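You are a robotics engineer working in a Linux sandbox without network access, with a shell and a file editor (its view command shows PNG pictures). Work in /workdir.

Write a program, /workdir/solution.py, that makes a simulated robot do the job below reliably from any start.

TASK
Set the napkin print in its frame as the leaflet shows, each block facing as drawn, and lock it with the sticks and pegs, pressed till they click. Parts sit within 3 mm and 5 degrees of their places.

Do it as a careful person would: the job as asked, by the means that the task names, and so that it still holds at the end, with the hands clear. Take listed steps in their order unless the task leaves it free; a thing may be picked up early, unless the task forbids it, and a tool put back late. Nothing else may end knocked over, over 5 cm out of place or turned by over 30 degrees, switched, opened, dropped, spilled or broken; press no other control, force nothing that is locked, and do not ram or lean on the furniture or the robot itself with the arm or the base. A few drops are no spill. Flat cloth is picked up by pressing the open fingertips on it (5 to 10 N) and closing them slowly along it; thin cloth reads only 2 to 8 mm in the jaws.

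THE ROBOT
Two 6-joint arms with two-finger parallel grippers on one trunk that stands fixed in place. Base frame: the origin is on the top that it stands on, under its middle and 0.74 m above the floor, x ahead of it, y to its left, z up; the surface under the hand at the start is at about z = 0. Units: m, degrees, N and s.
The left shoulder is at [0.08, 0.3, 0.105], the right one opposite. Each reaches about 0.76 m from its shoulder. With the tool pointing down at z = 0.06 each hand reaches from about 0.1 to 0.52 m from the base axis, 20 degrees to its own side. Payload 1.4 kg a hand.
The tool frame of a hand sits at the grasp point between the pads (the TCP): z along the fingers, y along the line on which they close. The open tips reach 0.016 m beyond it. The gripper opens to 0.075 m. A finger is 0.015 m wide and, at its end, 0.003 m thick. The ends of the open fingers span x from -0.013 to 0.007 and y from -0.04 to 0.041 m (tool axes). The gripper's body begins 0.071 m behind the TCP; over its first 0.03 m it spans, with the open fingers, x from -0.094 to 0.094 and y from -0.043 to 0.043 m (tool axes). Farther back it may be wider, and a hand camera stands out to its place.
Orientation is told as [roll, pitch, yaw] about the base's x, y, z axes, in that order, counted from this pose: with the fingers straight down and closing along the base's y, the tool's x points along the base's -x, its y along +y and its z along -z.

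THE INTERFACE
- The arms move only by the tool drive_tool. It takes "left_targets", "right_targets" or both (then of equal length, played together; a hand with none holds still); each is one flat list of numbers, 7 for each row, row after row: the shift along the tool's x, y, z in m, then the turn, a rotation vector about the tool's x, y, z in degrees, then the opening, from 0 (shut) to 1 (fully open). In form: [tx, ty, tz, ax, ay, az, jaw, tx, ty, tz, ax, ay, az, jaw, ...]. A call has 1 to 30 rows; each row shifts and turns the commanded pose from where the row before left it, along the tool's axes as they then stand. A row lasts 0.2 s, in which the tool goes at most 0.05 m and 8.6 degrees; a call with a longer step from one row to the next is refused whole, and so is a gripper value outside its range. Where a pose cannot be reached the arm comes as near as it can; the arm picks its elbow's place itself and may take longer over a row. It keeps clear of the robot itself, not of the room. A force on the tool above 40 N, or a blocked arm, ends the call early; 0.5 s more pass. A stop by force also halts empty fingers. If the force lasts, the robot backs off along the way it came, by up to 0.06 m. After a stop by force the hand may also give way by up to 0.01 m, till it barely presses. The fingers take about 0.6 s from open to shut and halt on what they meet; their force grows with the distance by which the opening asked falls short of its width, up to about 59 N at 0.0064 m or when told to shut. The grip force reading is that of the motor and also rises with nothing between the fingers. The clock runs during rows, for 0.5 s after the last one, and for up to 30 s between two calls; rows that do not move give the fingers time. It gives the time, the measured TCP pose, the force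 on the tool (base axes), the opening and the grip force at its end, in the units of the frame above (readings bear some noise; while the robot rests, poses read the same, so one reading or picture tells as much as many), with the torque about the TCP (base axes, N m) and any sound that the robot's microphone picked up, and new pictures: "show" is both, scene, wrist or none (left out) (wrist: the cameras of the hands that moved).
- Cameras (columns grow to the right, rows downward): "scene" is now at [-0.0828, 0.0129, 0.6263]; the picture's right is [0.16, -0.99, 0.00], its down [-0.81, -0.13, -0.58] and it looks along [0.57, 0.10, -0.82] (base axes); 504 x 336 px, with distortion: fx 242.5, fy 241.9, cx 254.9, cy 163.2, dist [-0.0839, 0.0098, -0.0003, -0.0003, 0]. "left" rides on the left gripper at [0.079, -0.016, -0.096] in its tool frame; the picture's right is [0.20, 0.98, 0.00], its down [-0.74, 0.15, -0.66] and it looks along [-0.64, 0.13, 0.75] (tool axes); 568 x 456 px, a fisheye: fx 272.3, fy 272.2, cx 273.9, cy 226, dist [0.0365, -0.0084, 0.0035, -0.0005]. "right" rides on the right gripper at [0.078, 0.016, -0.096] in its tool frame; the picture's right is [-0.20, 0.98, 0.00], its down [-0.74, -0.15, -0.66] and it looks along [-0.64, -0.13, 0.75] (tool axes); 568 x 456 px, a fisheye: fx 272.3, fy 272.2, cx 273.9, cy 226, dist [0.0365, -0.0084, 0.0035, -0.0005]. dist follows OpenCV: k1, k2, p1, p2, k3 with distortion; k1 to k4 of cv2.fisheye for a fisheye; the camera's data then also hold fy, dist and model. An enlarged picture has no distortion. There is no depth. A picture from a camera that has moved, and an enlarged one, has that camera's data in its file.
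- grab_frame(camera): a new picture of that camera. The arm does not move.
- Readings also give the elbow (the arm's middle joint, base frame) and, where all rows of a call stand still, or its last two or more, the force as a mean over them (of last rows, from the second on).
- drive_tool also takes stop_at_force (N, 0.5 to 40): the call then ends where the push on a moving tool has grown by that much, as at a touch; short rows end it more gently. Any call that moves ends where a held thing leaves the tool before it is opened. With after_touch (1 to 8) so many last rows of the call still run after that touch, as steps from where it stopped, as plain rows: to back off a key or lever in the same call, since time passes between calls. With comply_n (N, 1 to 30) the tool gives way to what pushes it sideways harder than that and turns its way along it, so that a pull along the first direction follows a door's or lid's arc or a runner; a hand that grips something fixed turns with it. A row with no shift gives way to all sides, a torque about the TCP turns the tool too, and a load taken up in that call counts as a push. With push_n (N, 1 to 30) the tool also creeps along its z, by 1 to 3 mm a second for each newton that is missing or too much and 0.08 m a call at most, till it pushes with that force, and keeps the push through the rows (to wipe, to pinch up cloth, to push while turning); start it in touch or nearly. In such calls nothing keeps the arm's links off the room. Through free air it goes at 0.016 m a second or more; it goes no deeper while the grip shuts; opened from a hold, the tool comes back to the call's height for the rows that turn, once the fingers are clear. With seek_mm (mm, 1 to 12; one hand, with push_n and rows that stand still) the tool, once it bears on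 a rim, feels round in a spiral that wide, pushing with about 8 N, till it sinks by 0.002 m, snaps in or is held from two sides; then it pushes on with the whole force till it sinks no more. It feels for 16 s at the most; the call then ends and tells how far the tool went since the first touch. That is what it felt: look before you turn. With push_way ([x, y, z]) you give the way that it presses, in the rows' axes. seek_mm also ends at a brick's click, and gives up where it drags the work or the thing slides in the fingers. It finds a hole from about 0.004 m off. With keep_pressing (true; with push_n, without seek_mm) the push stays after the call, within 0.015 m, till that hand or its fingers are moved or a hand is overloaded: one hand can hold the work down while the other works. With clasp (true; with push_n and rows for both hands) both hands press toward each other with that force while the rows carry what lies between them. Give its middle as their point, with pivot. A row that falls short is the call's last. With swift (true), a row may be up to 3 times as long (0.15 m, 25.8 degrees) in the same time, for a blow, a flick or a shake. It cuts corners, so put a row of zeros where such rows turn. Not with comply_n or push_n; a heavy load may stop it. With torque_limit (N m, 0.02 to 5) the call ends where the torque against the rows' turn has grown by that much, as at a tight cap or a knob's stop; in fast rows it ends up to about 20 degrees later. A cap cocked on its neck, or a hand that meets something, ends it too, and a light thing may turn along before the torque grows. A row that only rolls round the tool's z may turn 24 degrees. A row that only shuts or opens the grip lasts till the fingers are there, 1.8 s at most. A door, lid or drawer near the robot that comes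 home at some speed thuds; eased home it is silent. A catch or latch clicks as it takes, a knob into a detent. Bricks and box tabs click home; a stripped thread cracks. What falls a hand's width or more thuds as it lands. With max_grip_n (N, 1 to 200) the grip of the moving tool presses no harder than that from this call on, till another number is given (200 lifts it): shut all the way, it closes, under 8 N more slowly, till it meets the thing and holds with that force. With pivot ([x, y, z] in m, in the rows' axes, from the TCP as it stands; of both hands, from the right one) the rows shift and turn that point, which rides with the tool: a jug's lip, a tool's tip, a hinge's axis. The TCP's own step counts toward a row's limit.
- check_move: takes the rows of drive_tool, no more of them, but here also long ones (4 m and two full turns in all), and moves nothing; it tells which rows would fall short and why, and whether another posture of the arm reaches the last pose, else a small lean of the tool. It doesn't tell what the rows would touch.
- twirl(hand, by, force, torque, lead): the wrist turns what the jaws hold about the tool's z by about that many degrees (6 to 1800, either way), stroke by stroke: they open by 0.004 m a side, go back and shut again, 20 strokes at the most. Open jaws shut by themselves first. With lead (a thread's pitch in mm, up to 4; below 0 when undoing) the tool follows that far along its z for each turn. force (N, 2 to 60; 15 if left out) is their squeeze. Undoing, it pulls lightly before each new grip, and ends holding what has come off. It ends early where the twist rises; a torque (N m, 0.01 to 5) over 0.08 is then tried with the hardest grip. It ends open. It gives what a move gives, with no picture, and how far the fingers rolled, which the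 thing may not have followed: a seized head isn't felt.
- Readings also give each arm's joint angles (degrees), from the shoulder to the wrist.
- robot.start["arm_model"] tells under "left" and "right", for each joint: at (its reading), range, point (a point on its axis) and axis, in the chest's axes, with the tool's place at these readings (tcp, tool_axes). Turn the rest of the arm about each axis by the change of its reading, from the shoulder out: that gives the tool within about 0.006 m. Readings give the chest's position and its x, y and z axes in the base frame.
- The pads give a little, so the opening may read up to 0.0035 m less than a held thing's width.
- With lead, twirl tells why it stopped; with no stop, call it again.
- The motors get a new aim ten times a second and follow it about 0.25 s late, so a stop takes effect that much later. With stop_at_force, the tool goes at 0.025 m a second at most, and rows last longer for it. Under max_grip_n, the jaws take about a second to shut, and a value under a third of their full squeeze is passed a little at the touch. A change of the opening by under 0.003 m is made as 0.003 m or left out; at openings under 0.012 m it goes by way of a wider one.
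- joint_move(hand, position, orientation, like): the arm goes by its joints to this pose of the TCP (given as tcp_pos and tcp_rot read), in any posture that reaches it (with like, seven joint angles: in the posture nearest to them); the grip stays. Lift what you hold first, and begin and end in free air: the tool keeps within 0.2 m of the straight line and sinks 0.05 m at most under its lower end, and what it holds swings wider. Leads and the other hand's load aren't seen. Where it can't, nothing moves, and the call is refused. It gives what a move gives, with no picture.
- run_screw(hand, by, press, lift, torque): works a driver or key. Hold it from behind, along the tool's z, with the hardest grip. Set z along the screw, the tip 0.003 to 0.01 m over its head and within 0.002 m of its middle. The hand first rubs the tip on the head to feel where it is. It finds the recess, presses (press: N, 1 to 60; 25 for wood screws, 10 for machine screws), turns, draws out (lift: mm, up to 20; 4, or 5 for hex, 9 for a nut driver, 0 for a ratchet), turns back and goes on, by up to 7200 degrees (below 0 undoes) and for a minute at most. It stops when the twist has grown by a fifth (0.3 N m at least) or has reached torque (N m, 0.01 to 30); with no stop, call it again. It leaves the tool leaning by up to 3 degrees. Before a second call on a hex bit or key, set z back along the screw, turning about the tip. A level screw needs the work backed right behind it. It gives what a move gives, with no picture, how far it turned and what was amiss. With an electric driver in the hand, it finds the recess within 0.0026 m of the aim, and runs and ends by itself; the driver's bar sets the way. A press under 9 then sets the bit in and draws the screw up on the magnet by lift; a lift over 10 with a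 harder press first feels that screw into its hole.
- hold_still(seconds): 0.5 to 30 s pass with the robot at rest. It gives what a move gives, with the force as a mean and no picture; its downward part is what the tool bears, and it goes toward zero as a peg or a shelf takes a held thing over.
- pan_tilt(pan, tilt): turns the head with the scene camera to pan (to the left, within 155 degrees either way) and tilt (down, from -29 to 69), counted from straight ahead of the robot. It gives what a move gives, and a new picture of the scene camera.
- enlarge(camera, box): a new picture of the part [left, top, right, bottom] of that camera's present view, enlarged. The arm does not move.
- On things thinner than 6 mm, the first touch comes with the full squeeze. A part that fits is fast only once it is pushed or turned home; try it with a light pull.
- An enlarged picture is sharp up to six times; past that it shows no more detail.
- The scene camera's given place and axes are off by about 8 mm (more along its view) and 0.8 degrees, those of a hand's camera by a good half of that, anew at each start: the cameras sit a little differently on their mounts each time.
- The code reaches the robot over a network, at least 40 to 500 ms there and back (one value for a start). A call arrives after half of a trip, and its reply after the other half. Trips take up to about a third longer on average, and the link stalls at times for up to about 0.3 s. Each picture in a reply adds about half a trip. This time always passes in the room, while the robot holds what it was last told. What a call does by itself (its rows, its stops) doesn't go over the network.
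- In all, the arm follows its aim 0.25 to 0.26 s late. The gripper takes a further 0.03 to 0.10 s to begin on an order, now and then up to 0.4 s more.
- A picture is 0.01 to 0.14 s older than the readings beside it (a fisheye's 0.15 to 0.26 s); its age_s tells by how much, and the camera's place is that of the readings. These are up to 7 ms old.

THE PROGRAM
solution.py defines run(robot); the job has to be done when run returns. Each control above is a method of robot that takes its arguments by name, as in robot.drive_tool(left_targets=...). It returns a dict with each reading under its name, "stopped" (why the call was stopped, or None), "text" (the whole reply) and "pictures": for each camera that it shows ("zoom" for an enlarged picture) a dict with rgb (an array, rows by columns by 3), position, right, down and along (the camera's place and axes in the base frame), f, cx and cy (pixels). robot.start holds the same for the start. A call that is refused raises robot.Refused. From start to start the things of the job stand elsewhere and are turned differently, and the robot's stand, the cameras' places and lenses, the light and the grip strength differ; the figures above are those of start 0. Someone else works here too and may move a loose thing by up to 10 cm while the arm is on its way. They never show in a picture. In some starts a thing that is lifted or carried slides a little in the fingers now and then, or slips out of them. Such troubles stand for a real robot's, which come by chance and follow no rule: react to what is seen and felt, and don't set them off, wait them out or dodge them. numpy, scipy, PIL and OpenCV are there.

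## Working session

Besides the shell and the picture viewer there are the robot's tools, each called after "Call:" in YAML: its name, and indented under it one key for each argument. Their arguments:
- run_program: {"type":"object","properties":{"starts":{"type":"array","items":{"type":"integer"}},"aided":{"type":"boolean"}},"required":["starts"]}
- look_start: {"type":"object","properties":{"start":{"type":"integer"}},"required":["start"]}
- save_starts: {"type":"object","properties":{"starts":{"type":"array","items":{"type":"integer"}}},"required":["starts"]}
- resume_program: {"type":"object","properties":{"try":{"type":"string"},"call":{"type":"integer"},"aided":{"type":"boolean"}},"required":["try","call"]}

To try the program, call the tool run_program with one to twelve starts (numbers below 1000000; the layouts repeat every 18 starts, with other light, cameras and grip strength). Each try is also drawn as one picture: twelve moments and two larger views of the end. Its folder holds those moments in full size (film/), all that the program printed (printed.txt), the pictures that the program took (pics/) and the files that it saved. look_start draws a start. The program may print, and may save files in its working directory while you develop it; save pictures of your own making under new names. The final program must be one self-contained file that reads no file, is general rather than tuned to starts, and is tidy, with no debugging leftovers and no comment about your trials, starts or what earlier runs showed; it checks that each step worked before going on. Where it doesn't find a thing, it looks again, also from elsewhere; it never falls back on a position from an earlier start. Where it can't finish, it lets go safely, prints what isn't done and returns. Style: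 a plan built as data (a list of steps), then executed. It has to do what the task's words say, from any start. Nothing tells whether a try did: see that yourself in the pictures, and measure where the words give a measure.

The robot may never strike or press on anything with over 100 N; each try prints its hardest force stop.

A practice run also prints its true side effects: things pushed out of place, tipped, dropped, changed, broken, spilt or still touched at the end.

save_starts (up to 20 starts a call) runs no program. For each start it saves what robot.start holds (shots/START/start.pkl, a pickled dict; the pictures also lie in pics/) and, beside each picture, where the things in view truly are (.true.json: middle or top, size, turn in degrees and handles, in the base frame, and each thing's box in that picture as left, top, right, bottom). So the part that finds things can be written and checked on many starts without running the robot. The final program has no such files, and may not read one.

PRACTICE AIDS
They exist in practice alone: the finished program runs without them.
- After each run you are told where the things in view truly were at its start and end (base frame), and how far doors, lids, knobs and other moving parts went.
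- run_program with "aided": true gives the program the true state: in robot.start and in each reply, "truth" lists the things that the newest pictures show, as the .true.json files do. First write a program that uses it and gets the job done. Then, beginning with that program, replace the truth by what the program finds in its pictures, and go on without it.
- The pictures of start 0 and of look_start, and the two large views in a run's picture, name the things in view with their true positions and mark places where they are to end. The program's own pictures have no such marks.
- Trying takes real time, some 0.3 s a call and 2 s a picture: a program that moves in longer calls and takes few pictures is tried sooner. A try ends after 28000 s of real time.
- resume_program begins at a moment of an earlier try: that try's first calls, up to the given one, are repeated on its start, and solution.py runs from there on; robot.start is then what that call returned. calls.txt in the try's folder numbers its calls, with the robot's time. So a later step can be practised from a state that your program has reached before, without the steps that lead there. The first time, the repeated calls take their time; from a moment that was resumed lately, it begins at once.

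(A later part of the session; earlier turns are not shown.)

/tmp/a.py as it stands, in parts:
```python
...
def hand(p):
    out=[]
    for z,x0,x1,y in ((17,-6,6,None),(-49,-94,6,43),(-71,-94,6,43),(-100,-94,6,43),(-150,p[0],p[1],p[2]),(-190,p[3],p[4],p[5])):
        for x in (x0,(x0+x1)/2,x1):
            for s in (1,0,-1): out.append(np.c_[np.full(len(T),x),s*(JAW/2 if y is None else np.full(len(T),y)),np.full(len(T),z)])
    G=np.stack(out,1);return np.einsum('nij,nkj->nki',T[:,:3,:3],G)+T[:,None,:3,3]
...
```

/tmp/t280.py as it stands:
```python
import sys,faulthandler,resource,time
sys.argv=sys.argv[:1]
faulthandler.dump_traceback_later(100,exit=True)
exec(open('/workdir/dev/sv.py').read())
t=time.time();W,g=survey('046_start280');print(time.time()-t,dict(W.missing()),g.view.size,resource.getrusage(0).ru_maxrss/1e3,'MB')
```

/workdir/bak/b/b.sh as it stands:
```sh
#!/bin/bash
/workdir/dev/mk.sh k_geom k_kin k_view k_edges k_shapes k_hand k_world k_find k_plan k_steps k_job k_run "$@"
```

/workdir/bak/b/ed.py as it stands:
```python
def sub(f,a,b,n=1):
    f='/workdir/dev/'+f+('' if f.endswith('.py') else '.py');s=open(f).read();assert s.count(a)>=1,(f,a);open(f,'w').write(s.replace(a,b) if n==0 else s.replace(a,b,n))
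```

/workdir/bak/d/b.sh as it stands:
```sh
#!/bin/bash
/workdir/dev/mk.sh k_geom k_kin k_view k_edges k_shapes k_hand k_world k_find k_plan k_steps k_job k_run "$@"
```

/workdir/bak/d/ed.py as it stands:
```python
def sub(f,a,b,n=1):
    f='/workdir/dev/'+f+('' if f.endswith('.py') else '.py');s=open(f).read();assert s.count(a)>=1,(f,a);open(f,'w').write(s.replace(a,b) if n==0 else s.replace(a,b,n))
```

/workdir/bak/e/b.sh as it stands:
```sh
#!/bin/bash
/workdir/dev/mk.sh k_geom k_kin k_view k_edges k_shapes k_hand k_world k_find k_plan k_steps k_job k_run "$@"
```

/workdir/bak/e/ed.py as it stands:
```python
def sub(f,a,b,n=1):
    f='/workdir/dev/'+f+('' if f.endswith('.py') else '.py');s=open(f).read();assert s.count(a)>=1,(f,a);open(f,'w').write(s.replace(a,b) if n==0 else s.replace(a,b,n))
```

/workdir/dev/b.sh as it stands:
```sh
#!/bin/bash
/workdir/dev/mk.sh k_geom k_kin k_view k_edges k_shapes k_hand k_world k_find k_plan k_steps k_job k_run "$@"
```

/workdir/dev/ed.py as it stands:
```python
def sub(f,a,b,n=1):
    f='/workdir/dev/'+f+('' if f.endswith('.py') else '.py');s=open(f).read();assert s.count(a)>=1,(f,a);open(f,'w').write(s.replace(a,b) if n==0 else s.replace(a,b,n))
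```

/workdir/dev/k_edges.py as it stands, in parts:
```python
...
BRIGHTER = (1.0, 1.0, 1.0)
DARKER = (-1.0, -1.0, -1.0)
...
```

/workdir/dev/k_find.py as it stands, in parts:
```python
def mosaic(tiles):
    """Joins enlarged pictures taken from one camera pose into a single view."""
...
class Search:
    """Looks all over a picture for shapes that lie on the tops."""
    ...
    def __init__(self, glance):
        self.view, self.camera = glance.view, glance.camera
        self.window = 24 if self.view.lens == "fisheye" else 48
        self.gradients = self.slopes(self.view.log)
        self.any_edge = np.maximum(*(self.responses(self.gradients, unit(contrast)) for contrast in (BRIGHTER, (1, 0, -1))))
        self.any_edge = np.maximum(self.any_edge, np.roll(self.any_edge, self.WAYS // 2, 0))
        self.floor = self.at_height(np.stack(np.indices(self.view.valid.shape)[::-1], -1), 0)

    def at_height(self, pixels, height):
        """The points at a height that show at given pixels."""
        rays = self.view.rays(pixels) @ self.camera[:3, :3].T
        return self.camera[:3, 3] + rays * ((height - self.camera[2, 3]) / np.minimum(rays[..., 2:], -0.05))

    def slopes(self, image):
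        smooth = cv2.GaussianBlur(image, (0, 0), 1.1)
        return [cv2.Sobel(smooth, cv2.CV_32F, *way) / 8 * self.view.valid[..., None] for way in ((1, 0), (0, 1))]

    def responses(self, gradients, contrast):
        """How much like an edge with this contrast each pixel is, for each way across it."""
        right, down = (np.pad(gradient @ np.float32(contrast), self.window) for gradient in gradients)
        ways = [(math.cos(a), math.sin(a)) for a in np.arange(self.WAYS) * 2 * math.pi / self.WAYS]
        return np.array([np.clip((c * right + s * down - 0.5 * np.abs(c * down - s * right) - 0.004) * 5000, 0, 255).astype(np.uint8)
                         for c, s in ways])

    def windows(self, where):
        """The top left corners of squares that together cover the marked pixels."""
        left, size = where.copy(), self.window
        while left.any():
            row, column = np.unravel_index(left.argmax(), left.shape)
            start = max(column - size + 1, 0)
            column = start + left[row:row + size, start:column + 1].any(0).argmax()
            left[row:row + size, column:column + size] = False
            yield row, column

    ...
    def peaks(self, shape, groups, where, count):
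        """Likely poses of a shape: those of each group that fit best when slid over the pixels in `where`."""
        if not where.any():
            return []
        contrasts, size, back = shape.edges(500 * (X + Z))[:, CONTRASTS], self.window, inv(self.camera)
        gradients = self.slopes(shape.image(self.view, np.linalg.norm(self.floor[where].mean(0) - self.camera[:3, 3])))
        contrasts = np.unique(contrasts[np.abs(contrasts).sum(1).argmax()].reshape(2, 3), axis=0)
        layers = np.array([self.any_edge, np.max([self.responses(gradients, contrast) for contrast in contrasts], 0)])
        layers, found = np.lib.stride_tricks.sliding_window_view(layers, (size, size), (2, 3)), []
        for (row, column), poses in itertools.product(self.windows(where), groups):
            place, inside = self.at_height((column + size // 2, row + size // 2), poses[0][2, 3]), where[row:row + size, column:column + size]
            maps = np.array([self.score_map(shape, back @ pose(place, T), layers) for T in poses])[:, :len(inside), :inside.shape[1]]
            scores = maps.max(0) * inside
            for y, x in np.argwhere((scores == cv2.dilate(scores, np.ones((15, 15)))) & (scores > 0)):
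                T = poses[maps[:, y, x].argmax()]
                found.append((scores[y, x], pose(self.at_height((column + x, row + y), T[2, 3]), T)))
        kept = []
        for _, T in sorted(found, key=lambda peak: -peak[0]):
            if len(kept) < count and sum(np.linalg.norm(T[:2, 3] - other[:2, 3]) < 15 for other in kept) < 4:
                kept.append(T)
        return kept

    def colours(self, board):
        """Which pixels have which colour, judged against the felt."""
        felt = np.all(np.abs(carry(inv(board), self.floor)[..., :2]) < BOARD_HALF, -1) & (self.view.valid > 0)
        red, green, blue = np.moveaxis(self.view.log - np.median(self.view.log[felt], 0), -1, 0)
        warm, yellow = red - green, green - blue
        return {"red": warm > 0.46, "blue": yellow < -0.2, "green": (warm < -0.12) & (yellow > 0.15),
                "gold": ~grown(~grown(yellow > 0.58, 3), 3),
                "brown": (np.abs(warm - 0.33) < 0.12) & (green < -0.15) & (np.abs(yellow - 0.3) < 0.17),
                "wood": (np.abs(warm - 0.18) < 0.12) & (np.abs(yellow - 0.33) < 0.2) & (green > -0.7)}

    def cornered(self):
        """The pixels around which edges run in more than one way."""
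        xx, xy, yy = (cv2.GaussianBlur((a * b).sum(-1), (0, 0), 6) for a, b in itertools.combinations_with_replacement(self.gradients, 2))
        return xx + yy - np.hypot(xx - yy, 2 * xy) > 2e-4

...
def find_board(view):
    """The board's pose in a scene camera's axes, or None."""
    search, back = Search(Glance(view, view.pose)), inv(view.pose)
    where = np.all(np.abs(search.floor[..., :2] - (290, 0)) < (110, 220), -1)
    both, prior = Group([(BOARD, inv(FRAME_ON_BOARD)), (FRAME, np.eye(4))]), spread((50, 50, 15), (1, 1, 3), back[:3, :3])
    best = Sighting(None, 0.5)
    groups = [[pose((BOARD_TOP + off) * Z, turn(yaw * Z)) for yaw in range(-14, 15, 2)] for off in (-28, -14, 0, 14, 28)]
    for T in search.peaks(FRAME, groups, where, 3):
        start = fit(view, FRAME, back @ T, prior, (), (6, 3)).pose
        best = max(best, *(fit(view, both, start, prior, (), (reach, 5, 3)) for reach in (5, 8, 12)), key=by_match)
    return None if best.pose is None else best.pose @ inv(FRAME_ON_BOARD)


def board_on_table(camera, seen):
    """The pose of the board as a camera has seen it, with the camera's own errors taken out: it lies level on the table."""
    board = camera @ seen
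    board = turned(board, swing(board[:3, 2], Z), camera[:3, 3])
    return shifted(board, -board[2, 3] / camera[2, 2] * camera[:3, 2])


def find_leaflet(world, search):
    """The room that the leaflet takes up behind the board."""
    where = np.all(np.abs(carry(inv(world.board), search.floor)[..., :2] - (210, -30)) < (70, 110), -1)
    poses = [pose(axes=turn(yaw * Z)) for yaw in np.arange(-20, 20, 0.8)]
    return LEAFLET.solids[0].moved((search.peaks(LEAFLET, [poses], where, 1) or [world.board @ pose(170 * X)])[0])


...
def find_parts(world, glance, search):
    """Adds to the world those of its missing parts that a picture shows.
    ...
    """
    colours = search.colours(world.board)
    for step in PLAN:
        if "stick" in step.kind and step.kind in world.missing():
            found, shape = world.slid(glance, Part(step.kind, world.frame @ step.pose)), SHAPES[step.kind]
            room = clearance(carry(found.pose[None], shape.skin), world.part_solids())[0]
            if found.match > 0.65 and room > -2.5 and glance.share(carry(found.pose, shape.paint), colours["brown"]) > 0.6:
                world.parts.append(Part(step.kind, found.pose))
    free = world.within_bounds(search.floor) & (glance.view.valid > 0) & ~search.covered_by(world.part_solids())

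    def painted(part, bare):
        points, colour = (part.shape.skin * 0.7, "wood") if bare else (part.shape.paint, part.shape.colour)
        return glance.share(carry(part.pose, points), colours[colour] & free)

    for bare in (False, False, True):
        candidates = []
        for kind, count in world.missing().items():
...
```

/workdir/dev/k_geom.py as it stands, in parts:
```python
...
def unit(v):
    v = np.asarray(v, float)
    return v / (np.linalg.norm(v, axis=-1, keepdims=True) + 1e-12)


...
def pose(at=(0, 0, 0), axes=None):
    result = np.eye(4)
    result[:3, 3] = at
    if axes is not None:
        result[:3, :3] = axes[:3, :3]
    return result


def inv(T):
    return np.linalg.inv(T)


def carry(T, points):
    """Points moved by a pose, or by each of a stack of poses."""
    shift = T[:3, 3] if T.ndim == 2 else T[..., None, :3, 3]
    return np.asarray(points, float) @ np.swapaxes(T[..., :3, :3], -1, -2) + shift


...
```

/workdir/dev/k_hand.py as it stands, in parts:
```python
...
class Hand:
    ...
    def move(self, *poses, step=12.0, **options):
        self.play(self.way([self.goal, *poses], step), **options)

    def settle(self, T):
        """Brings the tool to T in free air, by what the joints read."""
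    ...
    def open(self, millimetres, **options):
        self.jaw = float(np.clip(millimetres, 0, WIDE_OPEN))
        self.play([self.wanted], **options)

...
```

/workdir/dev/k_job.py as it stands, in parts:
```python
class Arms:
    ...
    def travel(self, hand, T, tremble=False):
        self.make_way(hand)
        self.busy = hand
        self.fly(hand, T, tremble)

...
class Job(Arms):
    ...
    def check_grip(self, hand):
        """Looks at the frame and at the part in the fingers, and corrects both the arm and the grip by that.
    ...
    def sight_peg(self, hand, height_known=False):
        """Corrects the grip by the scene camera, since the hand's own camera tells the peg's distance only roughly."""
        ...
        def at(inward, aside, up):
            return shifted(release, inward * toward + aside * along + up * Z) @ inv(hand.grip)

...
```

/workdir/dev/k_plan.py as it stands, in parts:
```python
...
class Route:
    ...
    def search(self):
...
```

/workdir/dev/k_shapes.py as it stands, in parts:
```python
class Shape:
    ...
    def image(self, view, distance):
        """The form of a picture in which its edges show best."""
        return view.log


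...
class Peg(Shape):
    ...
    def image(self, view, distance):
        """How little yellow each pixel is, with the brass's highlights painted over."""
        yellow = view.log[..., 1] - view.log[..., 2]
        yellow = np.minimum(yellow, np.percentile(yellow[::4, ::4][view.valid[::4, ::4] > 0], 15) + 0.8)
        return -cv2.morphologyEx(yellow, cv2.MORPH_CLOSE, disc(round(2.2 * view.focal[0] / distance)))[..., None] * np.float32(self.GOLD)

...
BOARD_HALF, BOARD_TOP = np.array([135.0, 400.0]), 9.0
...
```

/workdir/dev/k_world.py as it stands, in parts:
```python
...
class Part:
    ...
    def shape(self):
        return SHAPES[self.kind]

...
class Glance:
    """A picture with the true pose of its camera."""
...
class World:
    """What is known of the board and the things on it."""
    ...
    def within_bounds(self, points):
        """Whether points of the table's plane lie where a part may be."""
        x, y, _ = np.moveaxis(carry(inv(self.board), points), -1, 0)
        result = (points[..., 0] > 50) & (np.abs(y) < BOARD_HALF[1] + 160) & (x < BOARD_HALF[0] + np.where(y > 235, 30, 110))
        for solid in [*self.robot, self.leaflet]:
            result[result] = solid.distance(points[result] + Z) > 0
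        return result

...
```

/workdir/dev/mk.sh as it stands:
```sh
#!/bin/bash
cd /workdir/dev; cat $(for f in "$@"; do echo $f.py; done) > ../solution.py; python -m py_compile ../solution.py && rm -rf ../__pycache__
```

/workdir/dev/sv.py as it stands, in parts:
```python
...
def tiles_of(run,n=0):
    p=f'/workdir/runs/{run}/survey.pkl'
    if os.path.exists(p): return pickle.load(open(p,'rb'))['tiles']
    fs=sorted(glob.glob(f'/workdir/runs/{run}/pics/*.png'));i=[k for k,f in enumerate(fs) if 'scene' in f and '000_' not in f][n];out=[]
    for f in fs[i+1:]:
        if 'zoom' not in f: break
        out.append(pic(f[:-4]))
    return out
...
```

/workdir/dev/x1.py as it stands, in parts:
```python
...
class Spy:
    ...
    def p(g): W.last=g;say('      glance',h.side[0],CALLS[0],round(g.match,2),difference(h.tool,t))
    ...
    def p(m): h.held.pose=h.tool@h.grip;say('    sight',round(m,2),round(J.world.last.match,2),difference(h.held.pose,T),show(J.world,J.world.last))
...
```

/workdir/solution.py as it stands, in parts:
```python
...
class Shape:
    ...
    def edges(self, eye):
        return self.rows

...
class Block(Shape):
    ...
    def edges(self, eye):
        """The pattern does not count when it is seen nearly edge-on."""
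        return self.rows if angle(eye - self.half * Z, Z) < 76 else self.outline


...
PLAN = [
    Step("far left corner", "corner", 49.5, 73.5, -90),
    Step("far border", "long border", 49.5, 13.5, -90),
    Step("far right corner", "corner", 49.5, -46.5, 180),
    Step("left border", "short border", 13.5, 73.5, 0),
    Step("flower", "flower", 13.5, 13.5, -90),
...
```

```bash
cd /workdir; cat dev/k_plan.py dev/k_view.py
```

```text
def room_for(tools, openings, solids):
    points = np.array([gripper_points(round(opening)) for opening in openings])
    return clearance(points @ tools[:, :3, :3].transpose(0, 2, 1) + tools[:, None, :3, 3], solids)


def reach_cost(world, hand, tools, rise=18):
    """What it costs a hand to take these poses, coming from above; infinite where it cannot."""
    stack = np.array([tools, tools])
    stack[1, ..., 2, 3] += rise
    joints = hand.calibration.joints_for(stack, hand.linkage.at)
    margin = hand.calibration.margin(joints).min(0)
    cost = 0.5 * (np.degrees(np.arccos(np.clip(-tools[:, 2, 2], -1, 1))) / 30) ** 2 + 0.04 * np.maximum(12 - margin, 0)
    cost += 0.02 * np.maximum(75 - (tools @ hand.mount)[:, 2, 3], 0)
    body = carry(tools, BODY_CORNERS)[..., :2]
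    for axis, room in ((hand.linkage.base[:2], 100), (0, 70)):
        cost += 0.05 * np.maximum(room - np.linalg.norm(body - axis, axis=-1).min(1), 0)
    for posture, extra in hand.shunned:
        cost[np.abs(joints[0] - posture).max(1) < 12] += extra
    wrists = tools[:, :3, :3] @ hand.linkage.wrist + tools[:, :3, 3]
    housings = wrists + 41 * unit((wrists - hand.linkage.base) * [1, 1, 0])
    room = np.min([solid.distance(housings) for solid in world.furniture()], 0)
    return np.where((margin > 3) & (room > 70), cost, np.inf)


@functools.cache
def grasps_of(kind):
    """The ways to hold a part: tool poses in its axes, the widths between the pads, and what each costs."""
    shape, found = SHAPES[kind], []
    if kind == "peg":
        holds = [(turn(roll * Z) @ Y, Z, z * Z, width, cost + abs(roll) / 80) for roll in (0, -25, 25) for z, width, cost in ((16, 20.6, 0), (1, 11.8, 0.6))]
        depths = [(4, 0), (1.5, 0.4)]
    else:
        middles = [(0, 0)] + [(way * (shape.half[0] - 13), 1) for way in (1, -1) if shape.half[0] > 30]
        holds = [(face, np.roll(face, 1), x * X, 2 * shape.half @ face, cost) for face in (X, Y, Z) if shape.half @ face < 30
                 for x, cost in middles if x * face[0] == 0]
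        depths = [(4.5, 0), (2, 0.1), (0, 0.2), (-2, 0.5)]
    for (face, first, middle, width, cost), sign, lean in itertools.product(holds, (1, -1), range(0, 360, 15)):
        approach = turn(face * lean) @ first
        axes = np.column_stack([np.cross(sign * face, approach), sign * face, approach])
        for depth, shallow in depths:
            grasp = pose(middle + (depth - TIP) * approach, axes)
            if clearance(carry(grasp, gripper_points(round(width + 2)))[None], shape.solids)[0] > 0:
                found.append((grasp, width, cost + shallow))
    return [np.array(column) for column in zip(*found)]


@dataclass
class Drop:
    """Where a part is let go, and where it then rests; `rest` is None at the part's final place."""
    release: np.ndarray
    rest: int = None
    cost: float = 0.0


@dataclass
class Hop:
    """One carry of a part by one hand."""
    hand: Hand
    grasp: np.ndarray
    width: float
    release: np.ndarray
    rest: np.ndarray
    cost: float


class Route:
    """Finds the cheapest chain of carries that brings a part to its place, by way of free spots on the board."""

    CARRY, PICK_GAP, RELEASE_GAP = 2.0, 11.0, 4.0

    def __init__(self, world, hands, part, goals):
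        self.world, self.hands, self.part = world, hands, part
        self.grasps, self.widths, self.costs = grasps_of(part.kind)
        self.solids = world.obstacles(but=part)
        self.rests, self.drops = [part.pose], list(goals)
        # The long stick's hold has to be known well, so it is laid down first if it lies askew.
        self.haste = 8.0 * (part.kind == "long stick" and max(apart(part.pose, world.rested(part.kind, part.pose))) > 1.5)

    def first_hop(self):
        hop = self.search()
        if hop is None or hop.cost > 2 * self.CARRY + 1:
            self.add_stages()
            hop = self.search()
        return hop

    def add_stages(self):
        shape, present = self.part.shape, self.part.pose[2, :3]
        others = [solid for solid in self.solids if solid.corners[:, 2].max() > BOARD_TOP + 1]
        outline = np.linspace(shape.corners, shape.corners * [-1, 1, 1], 9).reshape(-1, 3)
        for lying, tilts in resting_ways(self.part.kind, present):
            spots = self.edge_spots() if tilts and shape.half[0] > 30 else self.free_spots(others)
            rests = [self.world.board @ pose((x, y, BOARD_TOP), turn(yaw * Z)) @ lying for x, y, yaw in spots]
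            for rest, room in zip(rests, clearance(carry(np.array(rests), outline), others)):
                if room >= 12:
                    self.rests.append(rest)
                    for tilt in [0 * X] + tilts:
                        release = rest @ pose(axes=turn(tilt))
                        release = shifted(release, (BOARD_TOP - carry(release, shape.corners)[:, 2].min()) * Z)
                        self.drops.append(Drop(release, len(self.rests) - 1, np.linalg.norm(tilt) / 50))

    def free_spots(self, others):
        """Places on the felt, well apart and near the middle between the arms, each with many headings."""
        grid = np.array(list(itertools.product(range(-105, 106, 15), range(-360, 361, 15), [BOARD_TOP + 5])))
        at, reach = carry(self.world.board, grid), min(self.part.shape.half[0], 15)
        room = clearance(at[:, None], others, 70.0) - reach
        spots = []
        for index in np.argsort(np.abs(at[:, 1]) + 0.5 * np.abs(at[:, 0] - 260) - 2 * room):
            if room[index] > 20 and all(math.dist(grid[index], spot) > 65 for spot in spots):
                spots.append(grid[index])
        return [(x, y, yaw) for x, y, _ in spots[:9] for yaw in range(0, 360, 30)]

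    def edge_spots(self):
        """Places where a long part's end juts out over the board's edge, so that a finger fits under it."""
        x, y = BOARD_HALF + 29 - self.part.shape.half[0]
        return ([(-x, along, yaw) for along in range(-360, 361, 30) for yaw in (0, 180)]
                + [(along, side * y, yaw) for along in range(-120, 121, 30) for side in (1, -1) for yaw in (90, -90)])

    def rough_costs(self, poses):
        """For each hand, grasp and pose of the part: the cost as far as the reach and the table decide it."""
        tools = np.array(poses) @ self.grasps[:, None]
        result = np.full((len(self.hands), *tools.shape[:2]), np.inf)
        fair = tools[..., 2, 2] < -0.25
        fair[fair] = carry(tools[fair], BODY_CORNERS)[..., 2].min(1) > 1
        for costs, hand in zip(result, self.hands):
            costs[fair] = reach_cost(self.world, hand, tools[fair])
        return result

    def refine(self, costs, place, gap):
        """Adds to the costs of holding the part at one pose what the lack of room there costs.

        A peg at its hole also has to stay in the scene camera's sight.
        """
        open_to = np.flatnonzero(np.isfinite(costs).any(0))
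        tools = place @ self.grasps[open_to]
        room = room_for(tools, self.widths[open_to] + gap, self.solids)
        costs[:, open_to] += np.where(room > 0.9, 0.15 * np.maximum(3.5 - room, 0), np.inf)
        if self.part.kind == "peg" and place[2, 2] > 0.99:
            line = carry(place, -16 * Z) + np.outer(np.arange(10, 300, 8), unit((self.world.head - place)[:3, 3]))
            costs[:, open_to] += 2.5 * (clearance(carry(inv(tools), line), finger_solids(20) + HAND_BODY) < 2)

    def search(self):
        take, leave = self.rough_costs(self.rests), self.rough_costs([drop.release for drop in self.drops])
        take += self.costs[:, None] + self.CARRY
        leads_to = np.array([-1 if drop.rest is None else drop.rest for drop in self.drops])
        extra, refined = np.array([drop.cost for drop in self.drops]), set()
        while True:
            to_go, choices = np.full(len(self.rests), np.inf), []
            for finishing in (0, 0, self.haste):
                after = leave + (extra + np.append(to_go, finishing)[leads_to])
                total = (take + after.min(-1)[..., None]).reshape(-1, len(self.rests))
                to_go = total.min(0)
                choices.insert(0, (total.argmin(0), after.argmin(-1).ravel()))
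            if not np.isfinite(to_go[0]):
                return None
            rest, hops, known = 0, [], len(refined)
            for holds, drops in choices:
                drop = drops[holds[rest]]
                hops.append((*divmod(holds[rest], len(self.grasps)), self.drops[drop]))
                for key, costs, place, gap in ((("take", rest), take[..., rest], self.rests[rest], self.PICK_GAP),
                                               (("leave", drop), leave[..., drop], self.drops[drop].release, self.RELEASE_GAP)):
                    if key not in refined and np.isfinite(costs).any():
                        refined.add(key)
                        self.refine(costs, place, gap)
                if (rest := leads_to[drop]) < 0:
                    break
            if len(refined) == known:
                hand, grasp, drop = hops[0]
                return Hop(self.hands[hand], self.grasps[grasp], self.widths[grasp], drop.release,
                           None if drop.rest is None else self.rests[drop.rest], to_go[0])


def resting_ways(kind, up):
    """How a part may be laid down on the way: its poses on a top, each with the tilts from which it falls into it."""
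    if kind == "peg":
        return [(PEG_LYING, [])]
    half, top = SHAPES[kind].half, nearest_axis(up)
    ways = [(top, [])]
    if top[2] < 1:
        tilts = [way * 20 * axis for way in (1, -1) for axis in ((X,) if half[0] > 30 else (X, Y))]
        ways += [(face, tilts) for face in ([Z, -Z] if "stick" in kind else [Z] if top[2] == 0 else [Y, -Y])]
    return [(pose(abs(half @ face) * Z, face_up(face)), tilts) for face, tilts in ways]
class View:
    """One picture with its lens; `pose` is the camera's place as the robot reads it."""

    def __init__(self, picture):
        axes = np.array([picture["right"], picture["down"], picture["along"]], float).T
        self.pose = pose(np.array(picture["position"]) * 1000, Rotation.from_matrix(axes).as_matrix())
        self.focal = np.array([picture["f"], picture.get("fy", picture["f"])], float)
        self.centre = np.array([picture["cx"], picture["cy"]], float) - 0.5
        self.lens, self.dist = picture.get("model"), np.array(picture.get("dist", np.zeros(5)), float)
        self.rgb = np.asarray(picture["rgb"])
        self.size = np.array(self.rgb.shape[1::-1])
        self.log = np.log(cv2.GaussianBlur(self.rgb.astype(np.float32), (0, 0), 0.7) + 10)
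        self.valid = np.ones(self.rgb.shape[:2], np.uint8)
        if self.lens == "fisheye":
            rows, columns = np.indices(self.valid.shape)
            self.valid[np.hypot(columns - self.centre[0], rows - self.centre[1]) > 1.03 * self.focal[0]] = 0

    def pixels(self, points):
        """Where points given in the camera's axes show."""
        k, flat, depth = self.dist, points[..., :2], points[..., 2:]
        if self.lens == "fisheye":
            radius = np.linalg.norm(flat, axis=-1, keepdims=True) + 1e-9
            t = np.arctan2(radius, depth)
            q = flat / radius * t * (1 + t ** 2 * (k[0] + t ** 2 * (k[1] + t ** 2 * (k[2] + t ** 2 * k[3]))))
        else:
            q = flat / np.maximum(depth, 1.0)
            r2 = np.minimum((q * q).sum(-1, keepdims=True), 3.0)
            q = q * (1 + k[0] * r2 + k[1] * r2 ** 2)
        return q * self.focal + self.centre

    def rays(self, pixels):
        k, q = self.dist, (np.asarray(pixels, float) - self.centre) / self.focal
        seen = radius = np.linalg.norm(q, axis=-1, keepdims=True) + 1e-9
        terms = k[:4] if self.lens == "fisheye" else [k[0], k[1], 0, 0]
        for _ in range(8):
            radius = seen / (1 + sum(term * radius ** (2 * i + 2) for i, term in enumerate(terms)))
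        t = radius if self.lens == "fisheye" else np.arctan(radius)
        return np.concatenate([q / seen * np.sin(t), np.cos(t)], -1)

    def inside(self, pixels, border=3):
        within = np.all((pixels >= border) & (pixels <= self.size - 1 - border), -1)
        index = np.clip(np.rint(pixels), 0, self.size - 1).astype(int)
        return within & (self.valid[index[..., 1], index[..., 0]] > 0)

    def sample(self, pixels, image):
        grid = pixels.reshape(len(pixels), -1, 2).astype(np.float32)
        values = cv2.remap(image, grid[..., 0], grid[..., 1], cv2.INTER_LINEAR, borderMode=cv2.BORDER_REPLICATE)
        return values.reshape(pixels.shape[:-1] + image.shape[2:])


def disc(radius):
    return cv2.getStructuringElement(cv2.MORPH_ELLIPSE, (2 * radius + 1, 2 * radius + 1))


def grown(mask, pixels):
    return cv2.dilate(mask.astype(np.uint8), disc(pixels)) > 0
```

```bash
cd /workdir; sed -n 792,809p runs/046_start272/calls.txt | awk '{printf "%s:%s ", $1,$4}'; echo; cat > /tmp/e.py <<'E'
from ed import sub
sub('k_job','''        self.travel(hand, at(-2.2, 0, 32), tremble=True)
        self.check_grip(hand)
        hand.settle(at(-2.2, 0, 24))
        self.sight_peg(hand)
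        hand.settle(at(-2.2, 8, 13))
''','''        self.travel(hand, at(-6, 0, 32), tremble=True)
        self.check_grip(hand)
        hand.settle(at(-6, 0, 27))
        self.sight_peg(hand)
        hand.move(at(-5, 8, 22), at(-2.2, 8, 19), step=4)
        hand.settle(at(-2.2, 8, 13))
''')
E
PYTHONPATH=dev python /tmp/e.py
cat > /tmp/mem.py <<'E'
import sys,resource,time,tracemalloc
sys.argv=sys.argv[:1]
exec(open('/workdir/dev/sv.py').read())
def m(n): c,p=tracemalloc.get_traced_memory();print(n,'now',round(c/1e6),'peak',round(p/1e6),'rss',round(resource.getrusage(0).ru_maxrss/1e3),'t',round(time.process_time(),1));tracemalloc.reset_peak()
tracemalloc.start();m('start')
view=mosaic(tiles_of('046_start280'));m('mosaic')
s=find_board(view);m('board');W=World(board_on_table(view.pose,s));W.head=W.board@inv(s)
g=Glance(view,W.head);S=Search(g);m('search');W.leaflet=find_leaflet(W,S);m('leaflet')
S.colours(W.board);m('colours');W.within_bounds(S.floor);m('bounds');S.cornered();m('cornered')
find_parts(W,g,S);m('parts')
print([(p.kind,p.pose[:3,3].round(1).tolist()) for p in W.parts])
E
python /tmp/mem.py; sed -n 30,75p dev/k_geom.py
```

```text
792:drive_tool 793:grab_frame 794:drive_tool 795:drive_tool 796:drive_tool 797:drive_tool 798:enlarge 799:drive_tool 800:drive_tool 801:drive_tool 802:drive_tool 803:drive_tool 804:drive_tool 805:drive_tool 806:drive_tool 807:drive_tool 808:drive_tool 809:drive_tool 
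start now 0 peak 0 rss 90 t 0.7
mosaic now 23 peak 98 rss 191 t 1.8
board now 23 peak 230 rss 428 t 13.3
search now 116 peak 227 rss 428 t 13.9
leaflet now 116 peak 230 rss 428 t 14.7
colours now 116 peak 182 rss 428 t 14.8
bounds now 116 peak 338 rss 545 t 15.7
cornered now 116 peak 155 rss 545 t 15.9
parts now 117 peak 346 rss 545 t 72.4
[('flower', [253.5, -224.1, 20.6]), ('long border', [406.4, 264.8, 20.6]), ('long border', [300.3, 316.0, 20.6]), ('long stick', [415.8, -1.3, 17.9]), ('short border', [334.5, -93.7, 20.6]), ('short border', [246.4, -70.6, 20.6]), ('corner', [159.4, 311.6, 11.6]), ('corner', [167.0, 195.7, 11.8]), ('corner', [305.5, 254.7, 20.6]), ('peg', [469.2, -99.0, 13.6]), ('peg', [450.8, -267.6, 17.0]), ('short stick', [433.4, -322.9, 15.4]), ('corner', [496.1, 296.8, 11.7])]
    return Rotation.from_matrix(matrix[..., :3, :3]).as_rotvec(degrees=True)


def pose(at=(0, 0, 0), axes=None):
    result = np.eye(4)
    result[:3, 3] = at
    if axes is not None:
        result[:3, :3] = axes[:3, :3]
    return result


def inv(T):
    return np.linalg.inv(T)


def carry(T, points):
    """Points moved by a pose, or by each of a stack of poses."""
    shift = T[:3, 3] if T.ndim == 2 else T[..., None, :3, 3]
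    return np.asarray(points, float) @ np.swapaxes(T[..., :3, :3], -1, -2) + shift


def shifted(T, by):
    return pose(T[:3, 3] + by, T)


def turned(T, vector, about=None):
    about = T[:3, 3] if about is None else about
    R = turn(vector)
    return pose(about + R @ (T[:3, 3] - about), R @ T[:3, :3])


def angle(a, b):
    return math.degrees(math.acos(np.clip(unit(a) @ unit(b), -1, 1)))


def swing(a, b):
    """The least turn that takes direction a to direction b."""
    return unit(np.cross(a, b)) * angle(a, b)


def nearest_axis(v):
    index = np.abs(v).argmax()
    return np.eye(3)[index] * np.sign(v[index])


def nearest_like(T, reference):
```

```bash
cd /workdir; cat > /tmp/e.py <<'E'
from ed import sub
sub('k_find','''        self.floor = self.at_height(np.stack(np.indices(self.view.valid.shape)[::-1], -1), 0)
''','''        pixels = np.stack(np.indices(self.view.valid.shape, np.int16)[::-1], -1)
        self.floor = np.array([np.float32(self.at_height(row, 0)) for row in pixels])

    def marked(self, test):
        """The pixels that show points of the table's plane which pass a test."""
        return np.array([test(row) for row in self.floor])

    def around(self, T, middle, half):
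        """The pixels that show a rectangle of the table's plane, given in the axes of T."""
        back = inv(T)
        return self.marked(lambda points: np.all(np.abs(carry(back, points)[:, :2] - middle) < half, -1))
''')
sub('k_find','''        ways = [(math.cos(a), math.sin(a)) for a in np.arange(self.WAYS) * 2 * math.pi / self.WAYS]
        return np.array([np.clip((c * right + s * down - 0.5 * np.abs(c * down - s * right) - 0.004) * 5000, 0, 255).astype(np.uint8)
                         for c, s in ways])
''','''        result = np.empty((self.WAYS, *right.shape), np.uint8)
        for way, layer in enumerate(result):
            c, s = math.cos(2 * math.pi * way / self.WAYS), math.sin(2 * math.pi * way / self.WAYS)
            layer[:] = np.clip((c * right + s * down - 0.5 * np.abs(c * down - s * right) - 0.004) * 5000, 0, 255)
        return result
''')
sub('k_find','''        layers = np.array([self.any_edge, np.max([self.responses(gradients, contrast) for contrast in contrasts], 0)])
''','''        layers = np.zeros((2, *self.any_edge.shape), np.uint8)
        layers[0] = self.any_edge
        for contrast in contrasts:
            np.maximum(layers[1], self.responses(gradients, contrast), out=layers[1])
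''')
sub('k_find','''        felt = np.all(np.abs(carry(inv(board), self.floor)[..., :2]) < BOARD_HALF, -1) & (self.view.valid > 0)
''','''        felt = self.around(board, 0, BOARD_HALF) & (self.view.valid > 0)
''')
sub('k_find','''    where = np.all(np.abs(search.floor[..., :2] - (290, 0)) < (110, 220), -1)
''','''    where = search.around(np.eye(4), (290, 0), (110, 220))
''')
sub('k_find','''    where = np.all(np.abs(carry(inv(world.board), search.floor)[..., :2] - (210, -30)) < (70, 110), -1)
''','''    where = search.around(world.board, (210, -30), (70, 110))
''')
sub('k_find','''    free = world.within_bounds(search.floor) &''','''    free = search.marked(world.within_bounds) &''')
sub('k_find','''self.floor[where].mean(0)''','''self.floor[where].mean(0, float)''')
E
PYTHONPATH=dev python /tmp/e.py; sed -i 's/W.within_bounds(S.floor)/S.marked(W.within_bounds)/' /tmp/mem.py; python /tmp/mem.py; python /tmp/t280.py
```

```text
start now 0 peak 0 rss 90 t 0.7
mosaic now 23 peak 98 rss 192 t 1.7
board now 23 peak 246 rss 356 t 12.9
search now 99 peak 142 rss 356 t 13.6
leaflet now 99 peak 246 rss 357 t 14.5
colours now 99 peak 148 rss 357 t 14.6
bounds now 99 peak 102 rss 357 t 15.1
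cornered now 99 peak 138 rss 357 t 15.2
parts now 100 peak 258 rss 371 t 72.3
[('flower', [253.5, -224.1, 20.6]), ('long border', [406.4, 264.8, 20.6]), ('long border', [300.3, 316.0, 20.6]), ('long stick', [415.8, -1.3, 17.9]), ('short border', [334.5, -93.7, 20.6]), ('short border', [246.4, -70.6, 20.6]), ('corner', [159.4, 311.6, 11.6]), ('corner', [167.0, 195.7, 11.8]), ('corner', [305.5, 254.7, 20.6]), ('peg', [469.2, -99.0, 13.6]), ('peg', [450.8, -267.6, 17.0]), ('short stick', [433.4, -322.9, 15.4]), ('corner', [496.1, 296.8, 11.7])]
33.964497804641724 {} [1934  717] 366.144 MB
```

```bash
cd /workdir; cat > /tmp/e.py <<'E'
from ed import sub
s=open('/workdir/dev/k_find.py').read()
a=s.index('    def responses(');b=s.index('    def windows(')
sub('k_find',s[a:b],'''    def respond(self, layers, image, contrasts):
        """Fills a layer for each way across an edge with how much each pixel is like an edge with one of the contrasts."""
        layers[:], gradients = 0, self.slopes(image)
        for contrast in contrasts:
            right, down = (np.pad(gradient @ np.float32(contrast), self.window) for gradient in gradients)
            for way, layer in enumerate(layers):
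                c, s = math.cos(2 * math.pi * way / self.WAYS), math.sin(2 * math.pi * way / self.WAYS)
                likeness = c * right + s * down - 0.5 * np.abs(c * down - s * right) - 0.004
                np.maximum(layer, np.uint8(np.clip(likeness * 5000, 0, 255)), out=layer)

''')
a=s.index('        self.gradients = self.slopes');b=s.index('        pixels = np.stack')
sub('k_find',s[a:b],'''        # One set of layers for edges of any kind, and one for those of the shape that is being looked for.
        self.layers = np.zeros((2, self.WAYS, *self.view.size[::-1] + 2 * self.window), np.uint8)
        self.respond(self.layers[0], self.view.log, unit([BRIGHTER, DARKER, (1, 0, -1), (-1, 0, 1)]))
''')
a=s.index('        gradients = self.slopes(shape.image');b=s.index('        for (row, column), poses')
sub('k_find',s[a:b],'''        distance = np.linalg.norm(self.floor[where].mean(0, float) - self.camera[:3, 3])
        contrasts = np.unique(contrasts[np.abs(contrasts).sum(1).argmax()].reshape(2, 3), axis=0)
        self.respond(self.layers[1], shape.image(self.view, distance), contrasts)
        layers, found = np.lib.stride_tricks.sliding_window_view(self.layers, (size, size), (2, 3)), []
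''')
sub('k_find','''        xx, xy, yy = (cv2.GaussianBlur((a * b).sum(-1), (0, 0), 6) for a, b in itertools.combinations_with_replacement(self.gradients, 2))
''','''        pairs = itertools.combinations_with_replacement(self.slopes(self.view.log), 2)
        xx, xy, yy = (cv2.GaussianBlur((a * b).sum(-1), (0, 0), 6) for a, b in pairs)
''')
E
PYTHONPATH=dev python /tmp/e.py; grep -n "gradients\|any_edge" dev/k_find.py dev/k_world.py dev/k_job.py; python /tmp/mem.py & python /tmp/t280.py; wait
```

```text
dev/k_find.py:57:        layers[:], gradients = 0, self.slopes(image)
dev/k_find.py:59:            right, down = (np.pad(gradient @ np.float32(contrast), self.window) for gradient in gradients)
33.20491576194763 {} [1934  717] 291.94 MB
start now 0 peak 0 rss 90 t 0.6
mosaic now 23 peak 98 rss 192 t 1.7
board now 23 peak 166 rss 289 t 13.3
search now 92 peak 148 rss 289 t 14.0
leaflet now 92 peak 167 rss 289 t 14.9
colours now 92 peak 141 rss 289 t 15.0
bounds now 92 peak 95 rss 289 t 15.4
cornered now 92 peak 164 rss 290 t 15.6
parts now 93 peak 195 rss 306 t 70.6
[('flower', [253.5, -224.1, 20.6]), ('long border', [406.4, 264.8, 20.6]), ('long border', [300.3, 316.0, 20.6]), ('long stick', [415.8, -1.3, 17.9]), ('short border', [334.5, -93.7, 20.6]), ('short border', [246.4, -70.6, 20.6]), ('corner', [159.4, 311.6, 11.6]), ('corner', [167.0, 195.7, 11.8]), ('corner', [305.5, 254.7, 20.6]), ('peg', [469.2, -99.0, 13.6]), ('peg', [450.8, -267.6, 17.0]), ('short stick', [433.4, -322.9, 15.4]), ('corner', [496.1, 296.8, 11.7])]
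```

```bash
cd /workdir; dev/b.sh; wc solution.py; python -m pyflakes solution.py 2>&1 | head; python - <<'E'
import ast,re,collections
s=open('/workdir/solution.py').read();t=ast.parse(s)
words=collections.Counter(re.findall(r'[A-Za-z_]\w*',s))
defs=[n.name for n in ast.walk(t) if isinstance(n,(ast.FunctionDef,ast.ClassDef))]+[x.id for n in ast.walk(t) if isinstance(n,ast.Assign) for tg in n.targets for x in ast.walk(tg) if isinstance(x,ast.Name)]
print('used once:',sorted({d for d in defs if words[d]<2}))
print('attrs once:',sorted({n.attr for n in ast.walk(t) if isinstance(n,ast.Attribute) and isinstance(n.ctx,ast.Store) and words[n.attr]<2}))
print('longest',max(map(len,s.splitlines())), 'blank3',len(re.findall(r'\n\n\n\n',s)))
for i,l in enumerate(s.splitlines(),1):
    if '#' in l or 'print(' in l or 'open(' in l and 'hand.open' not in l or 'truth' in l: print(i,l.strip()[:170])
L=s.splitlines()
for i,l in enumerate(L):
    if re.match(r'(def|class|@)',l) and i>2 and not L[i-1].startswith('@') and not (L[i-1]=='' and L[i-2]==''): print('spacing',i+1,l)
E
head -16 solution.py; grep -n "^class\|^def run" solution.py
```

```text
  2243  13855 112574 solution.py
python3.13: No module named pyflakes
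used once: []
attrs once: []
longest 157 blank3 0
14 # Lengths are in millimetres and angles in degrees; poses are 4 x 4 matrices.
572 # The frame's axes: x away from the robot, y to the left, z up from its underside.
598 # The board's axes: as the frame's, from the middle of its underside. It carries a rack for the pegs.
650 DRESS_FORM = post(285, 470, 200, 800)  # In the board's axes: it stands beyond the far left corner.
661 # A finger's cross sections from its tip back: z, the x of its slanted edge, and its inner and outer y.
970 def open(self, millimetres, **options):
1115 # The frame's walls have parallel edges, so a fit may be one edge off, and with it all that was learnt.
1269 # One set of layers for edges of any kind, and one for those of the shape that is being looked for.
1527 # The long stick's hold has to be known well, so it is laid down first if it lies askew.
1654 # The leaflet, row by row from the far side; the print is packed into the frame's far left corner.
1858 # Taking and leaving.
1966 # Setting parts in the frame.
2158 # Working through the plan.
2227 print(f"Trying again: {trouble}.")
2237 print(f"Stopping, as {reason}.")
2243 print(f"Not done: {', '.join(left)}." if left else "The print is set and locked.")
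spacing 170 class View:
import collections
import contextlib
import copy
import functools
import itertools
import math
from dataclasses import dataclass

import cv2
import numpy as np
from scipy.spatial import ConvexHull
from scipy.spatial.transform import Rotation

# Lengths are in millimetres and angles in degrees; poses are 4 x 4 matrices.
X, Y, Z = np.eye(3)
DOWN = np.diag([-1.0, 1.0, -1.0])
100:class Linkage:
170:class View:
228:class Solid:
313:class Sighting:
454:class Shape:
488:class Block(Shape):
530:class Peg(Shape):
628:class Group(Shape):
653:class Trouble(Exception):
657:class Defeat(Exception):
704:class Calibration:
771:class Hand:
987:class Part:
1013:class Glance:
1026:class World:
1261:class Search:
1499:class Drop:
1507:class Hop:
1517:class Route:
1636:class Step:
1672:class Arms:
1853:class Job(Arms):
2232:def run(robot):
```

```bash
cd /workdir; printf '\n\n' | cat - dev/k_view.py > /tmp/v && mv /tmp/v dev/k_view.py; python - <<'E'
p='/workdir/dev/k_geom.py';s=open(p).read()
open(p,'w').write('''"""Sets the napkin print in its frame and locks it.

PLAN lists the parts with their places, and Job works through it. The head's camera finds the parts by their edges.
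Each hand's camera keeps its arm calibrated against the frame and checks every grip and every placing. A part that
cannot be carried straight to its place is laid down on the way and taken anew.
"""
'''+s)
E
dev/b.sh; sed -n 172,180p solution.py; rm -rf bak/f; cp -r dev bak/f; cp solution.py bak/clean_f.py
```

```text
        first = upper * np.exp(1j * (np.angle(span) + np.arccos(np.clip(cosine, -1, 1))))
        a, b = -np.degrees(np.angle([first / self.links[0], (span - first) / self.links[1]]))
        change = [self.signs[0] * (plane - self.plane), a, b - a, pitch - b, self.signs[1] * lean, self.signs[2] * roll]
        return np.where(np.abs(cosine)[..., None] < 1, wrap(self.at + np.stack(change, -1)), np.nan)


class View:
    """One picture with its lens; `pose` is the camera's place as the robot reads it."""
```

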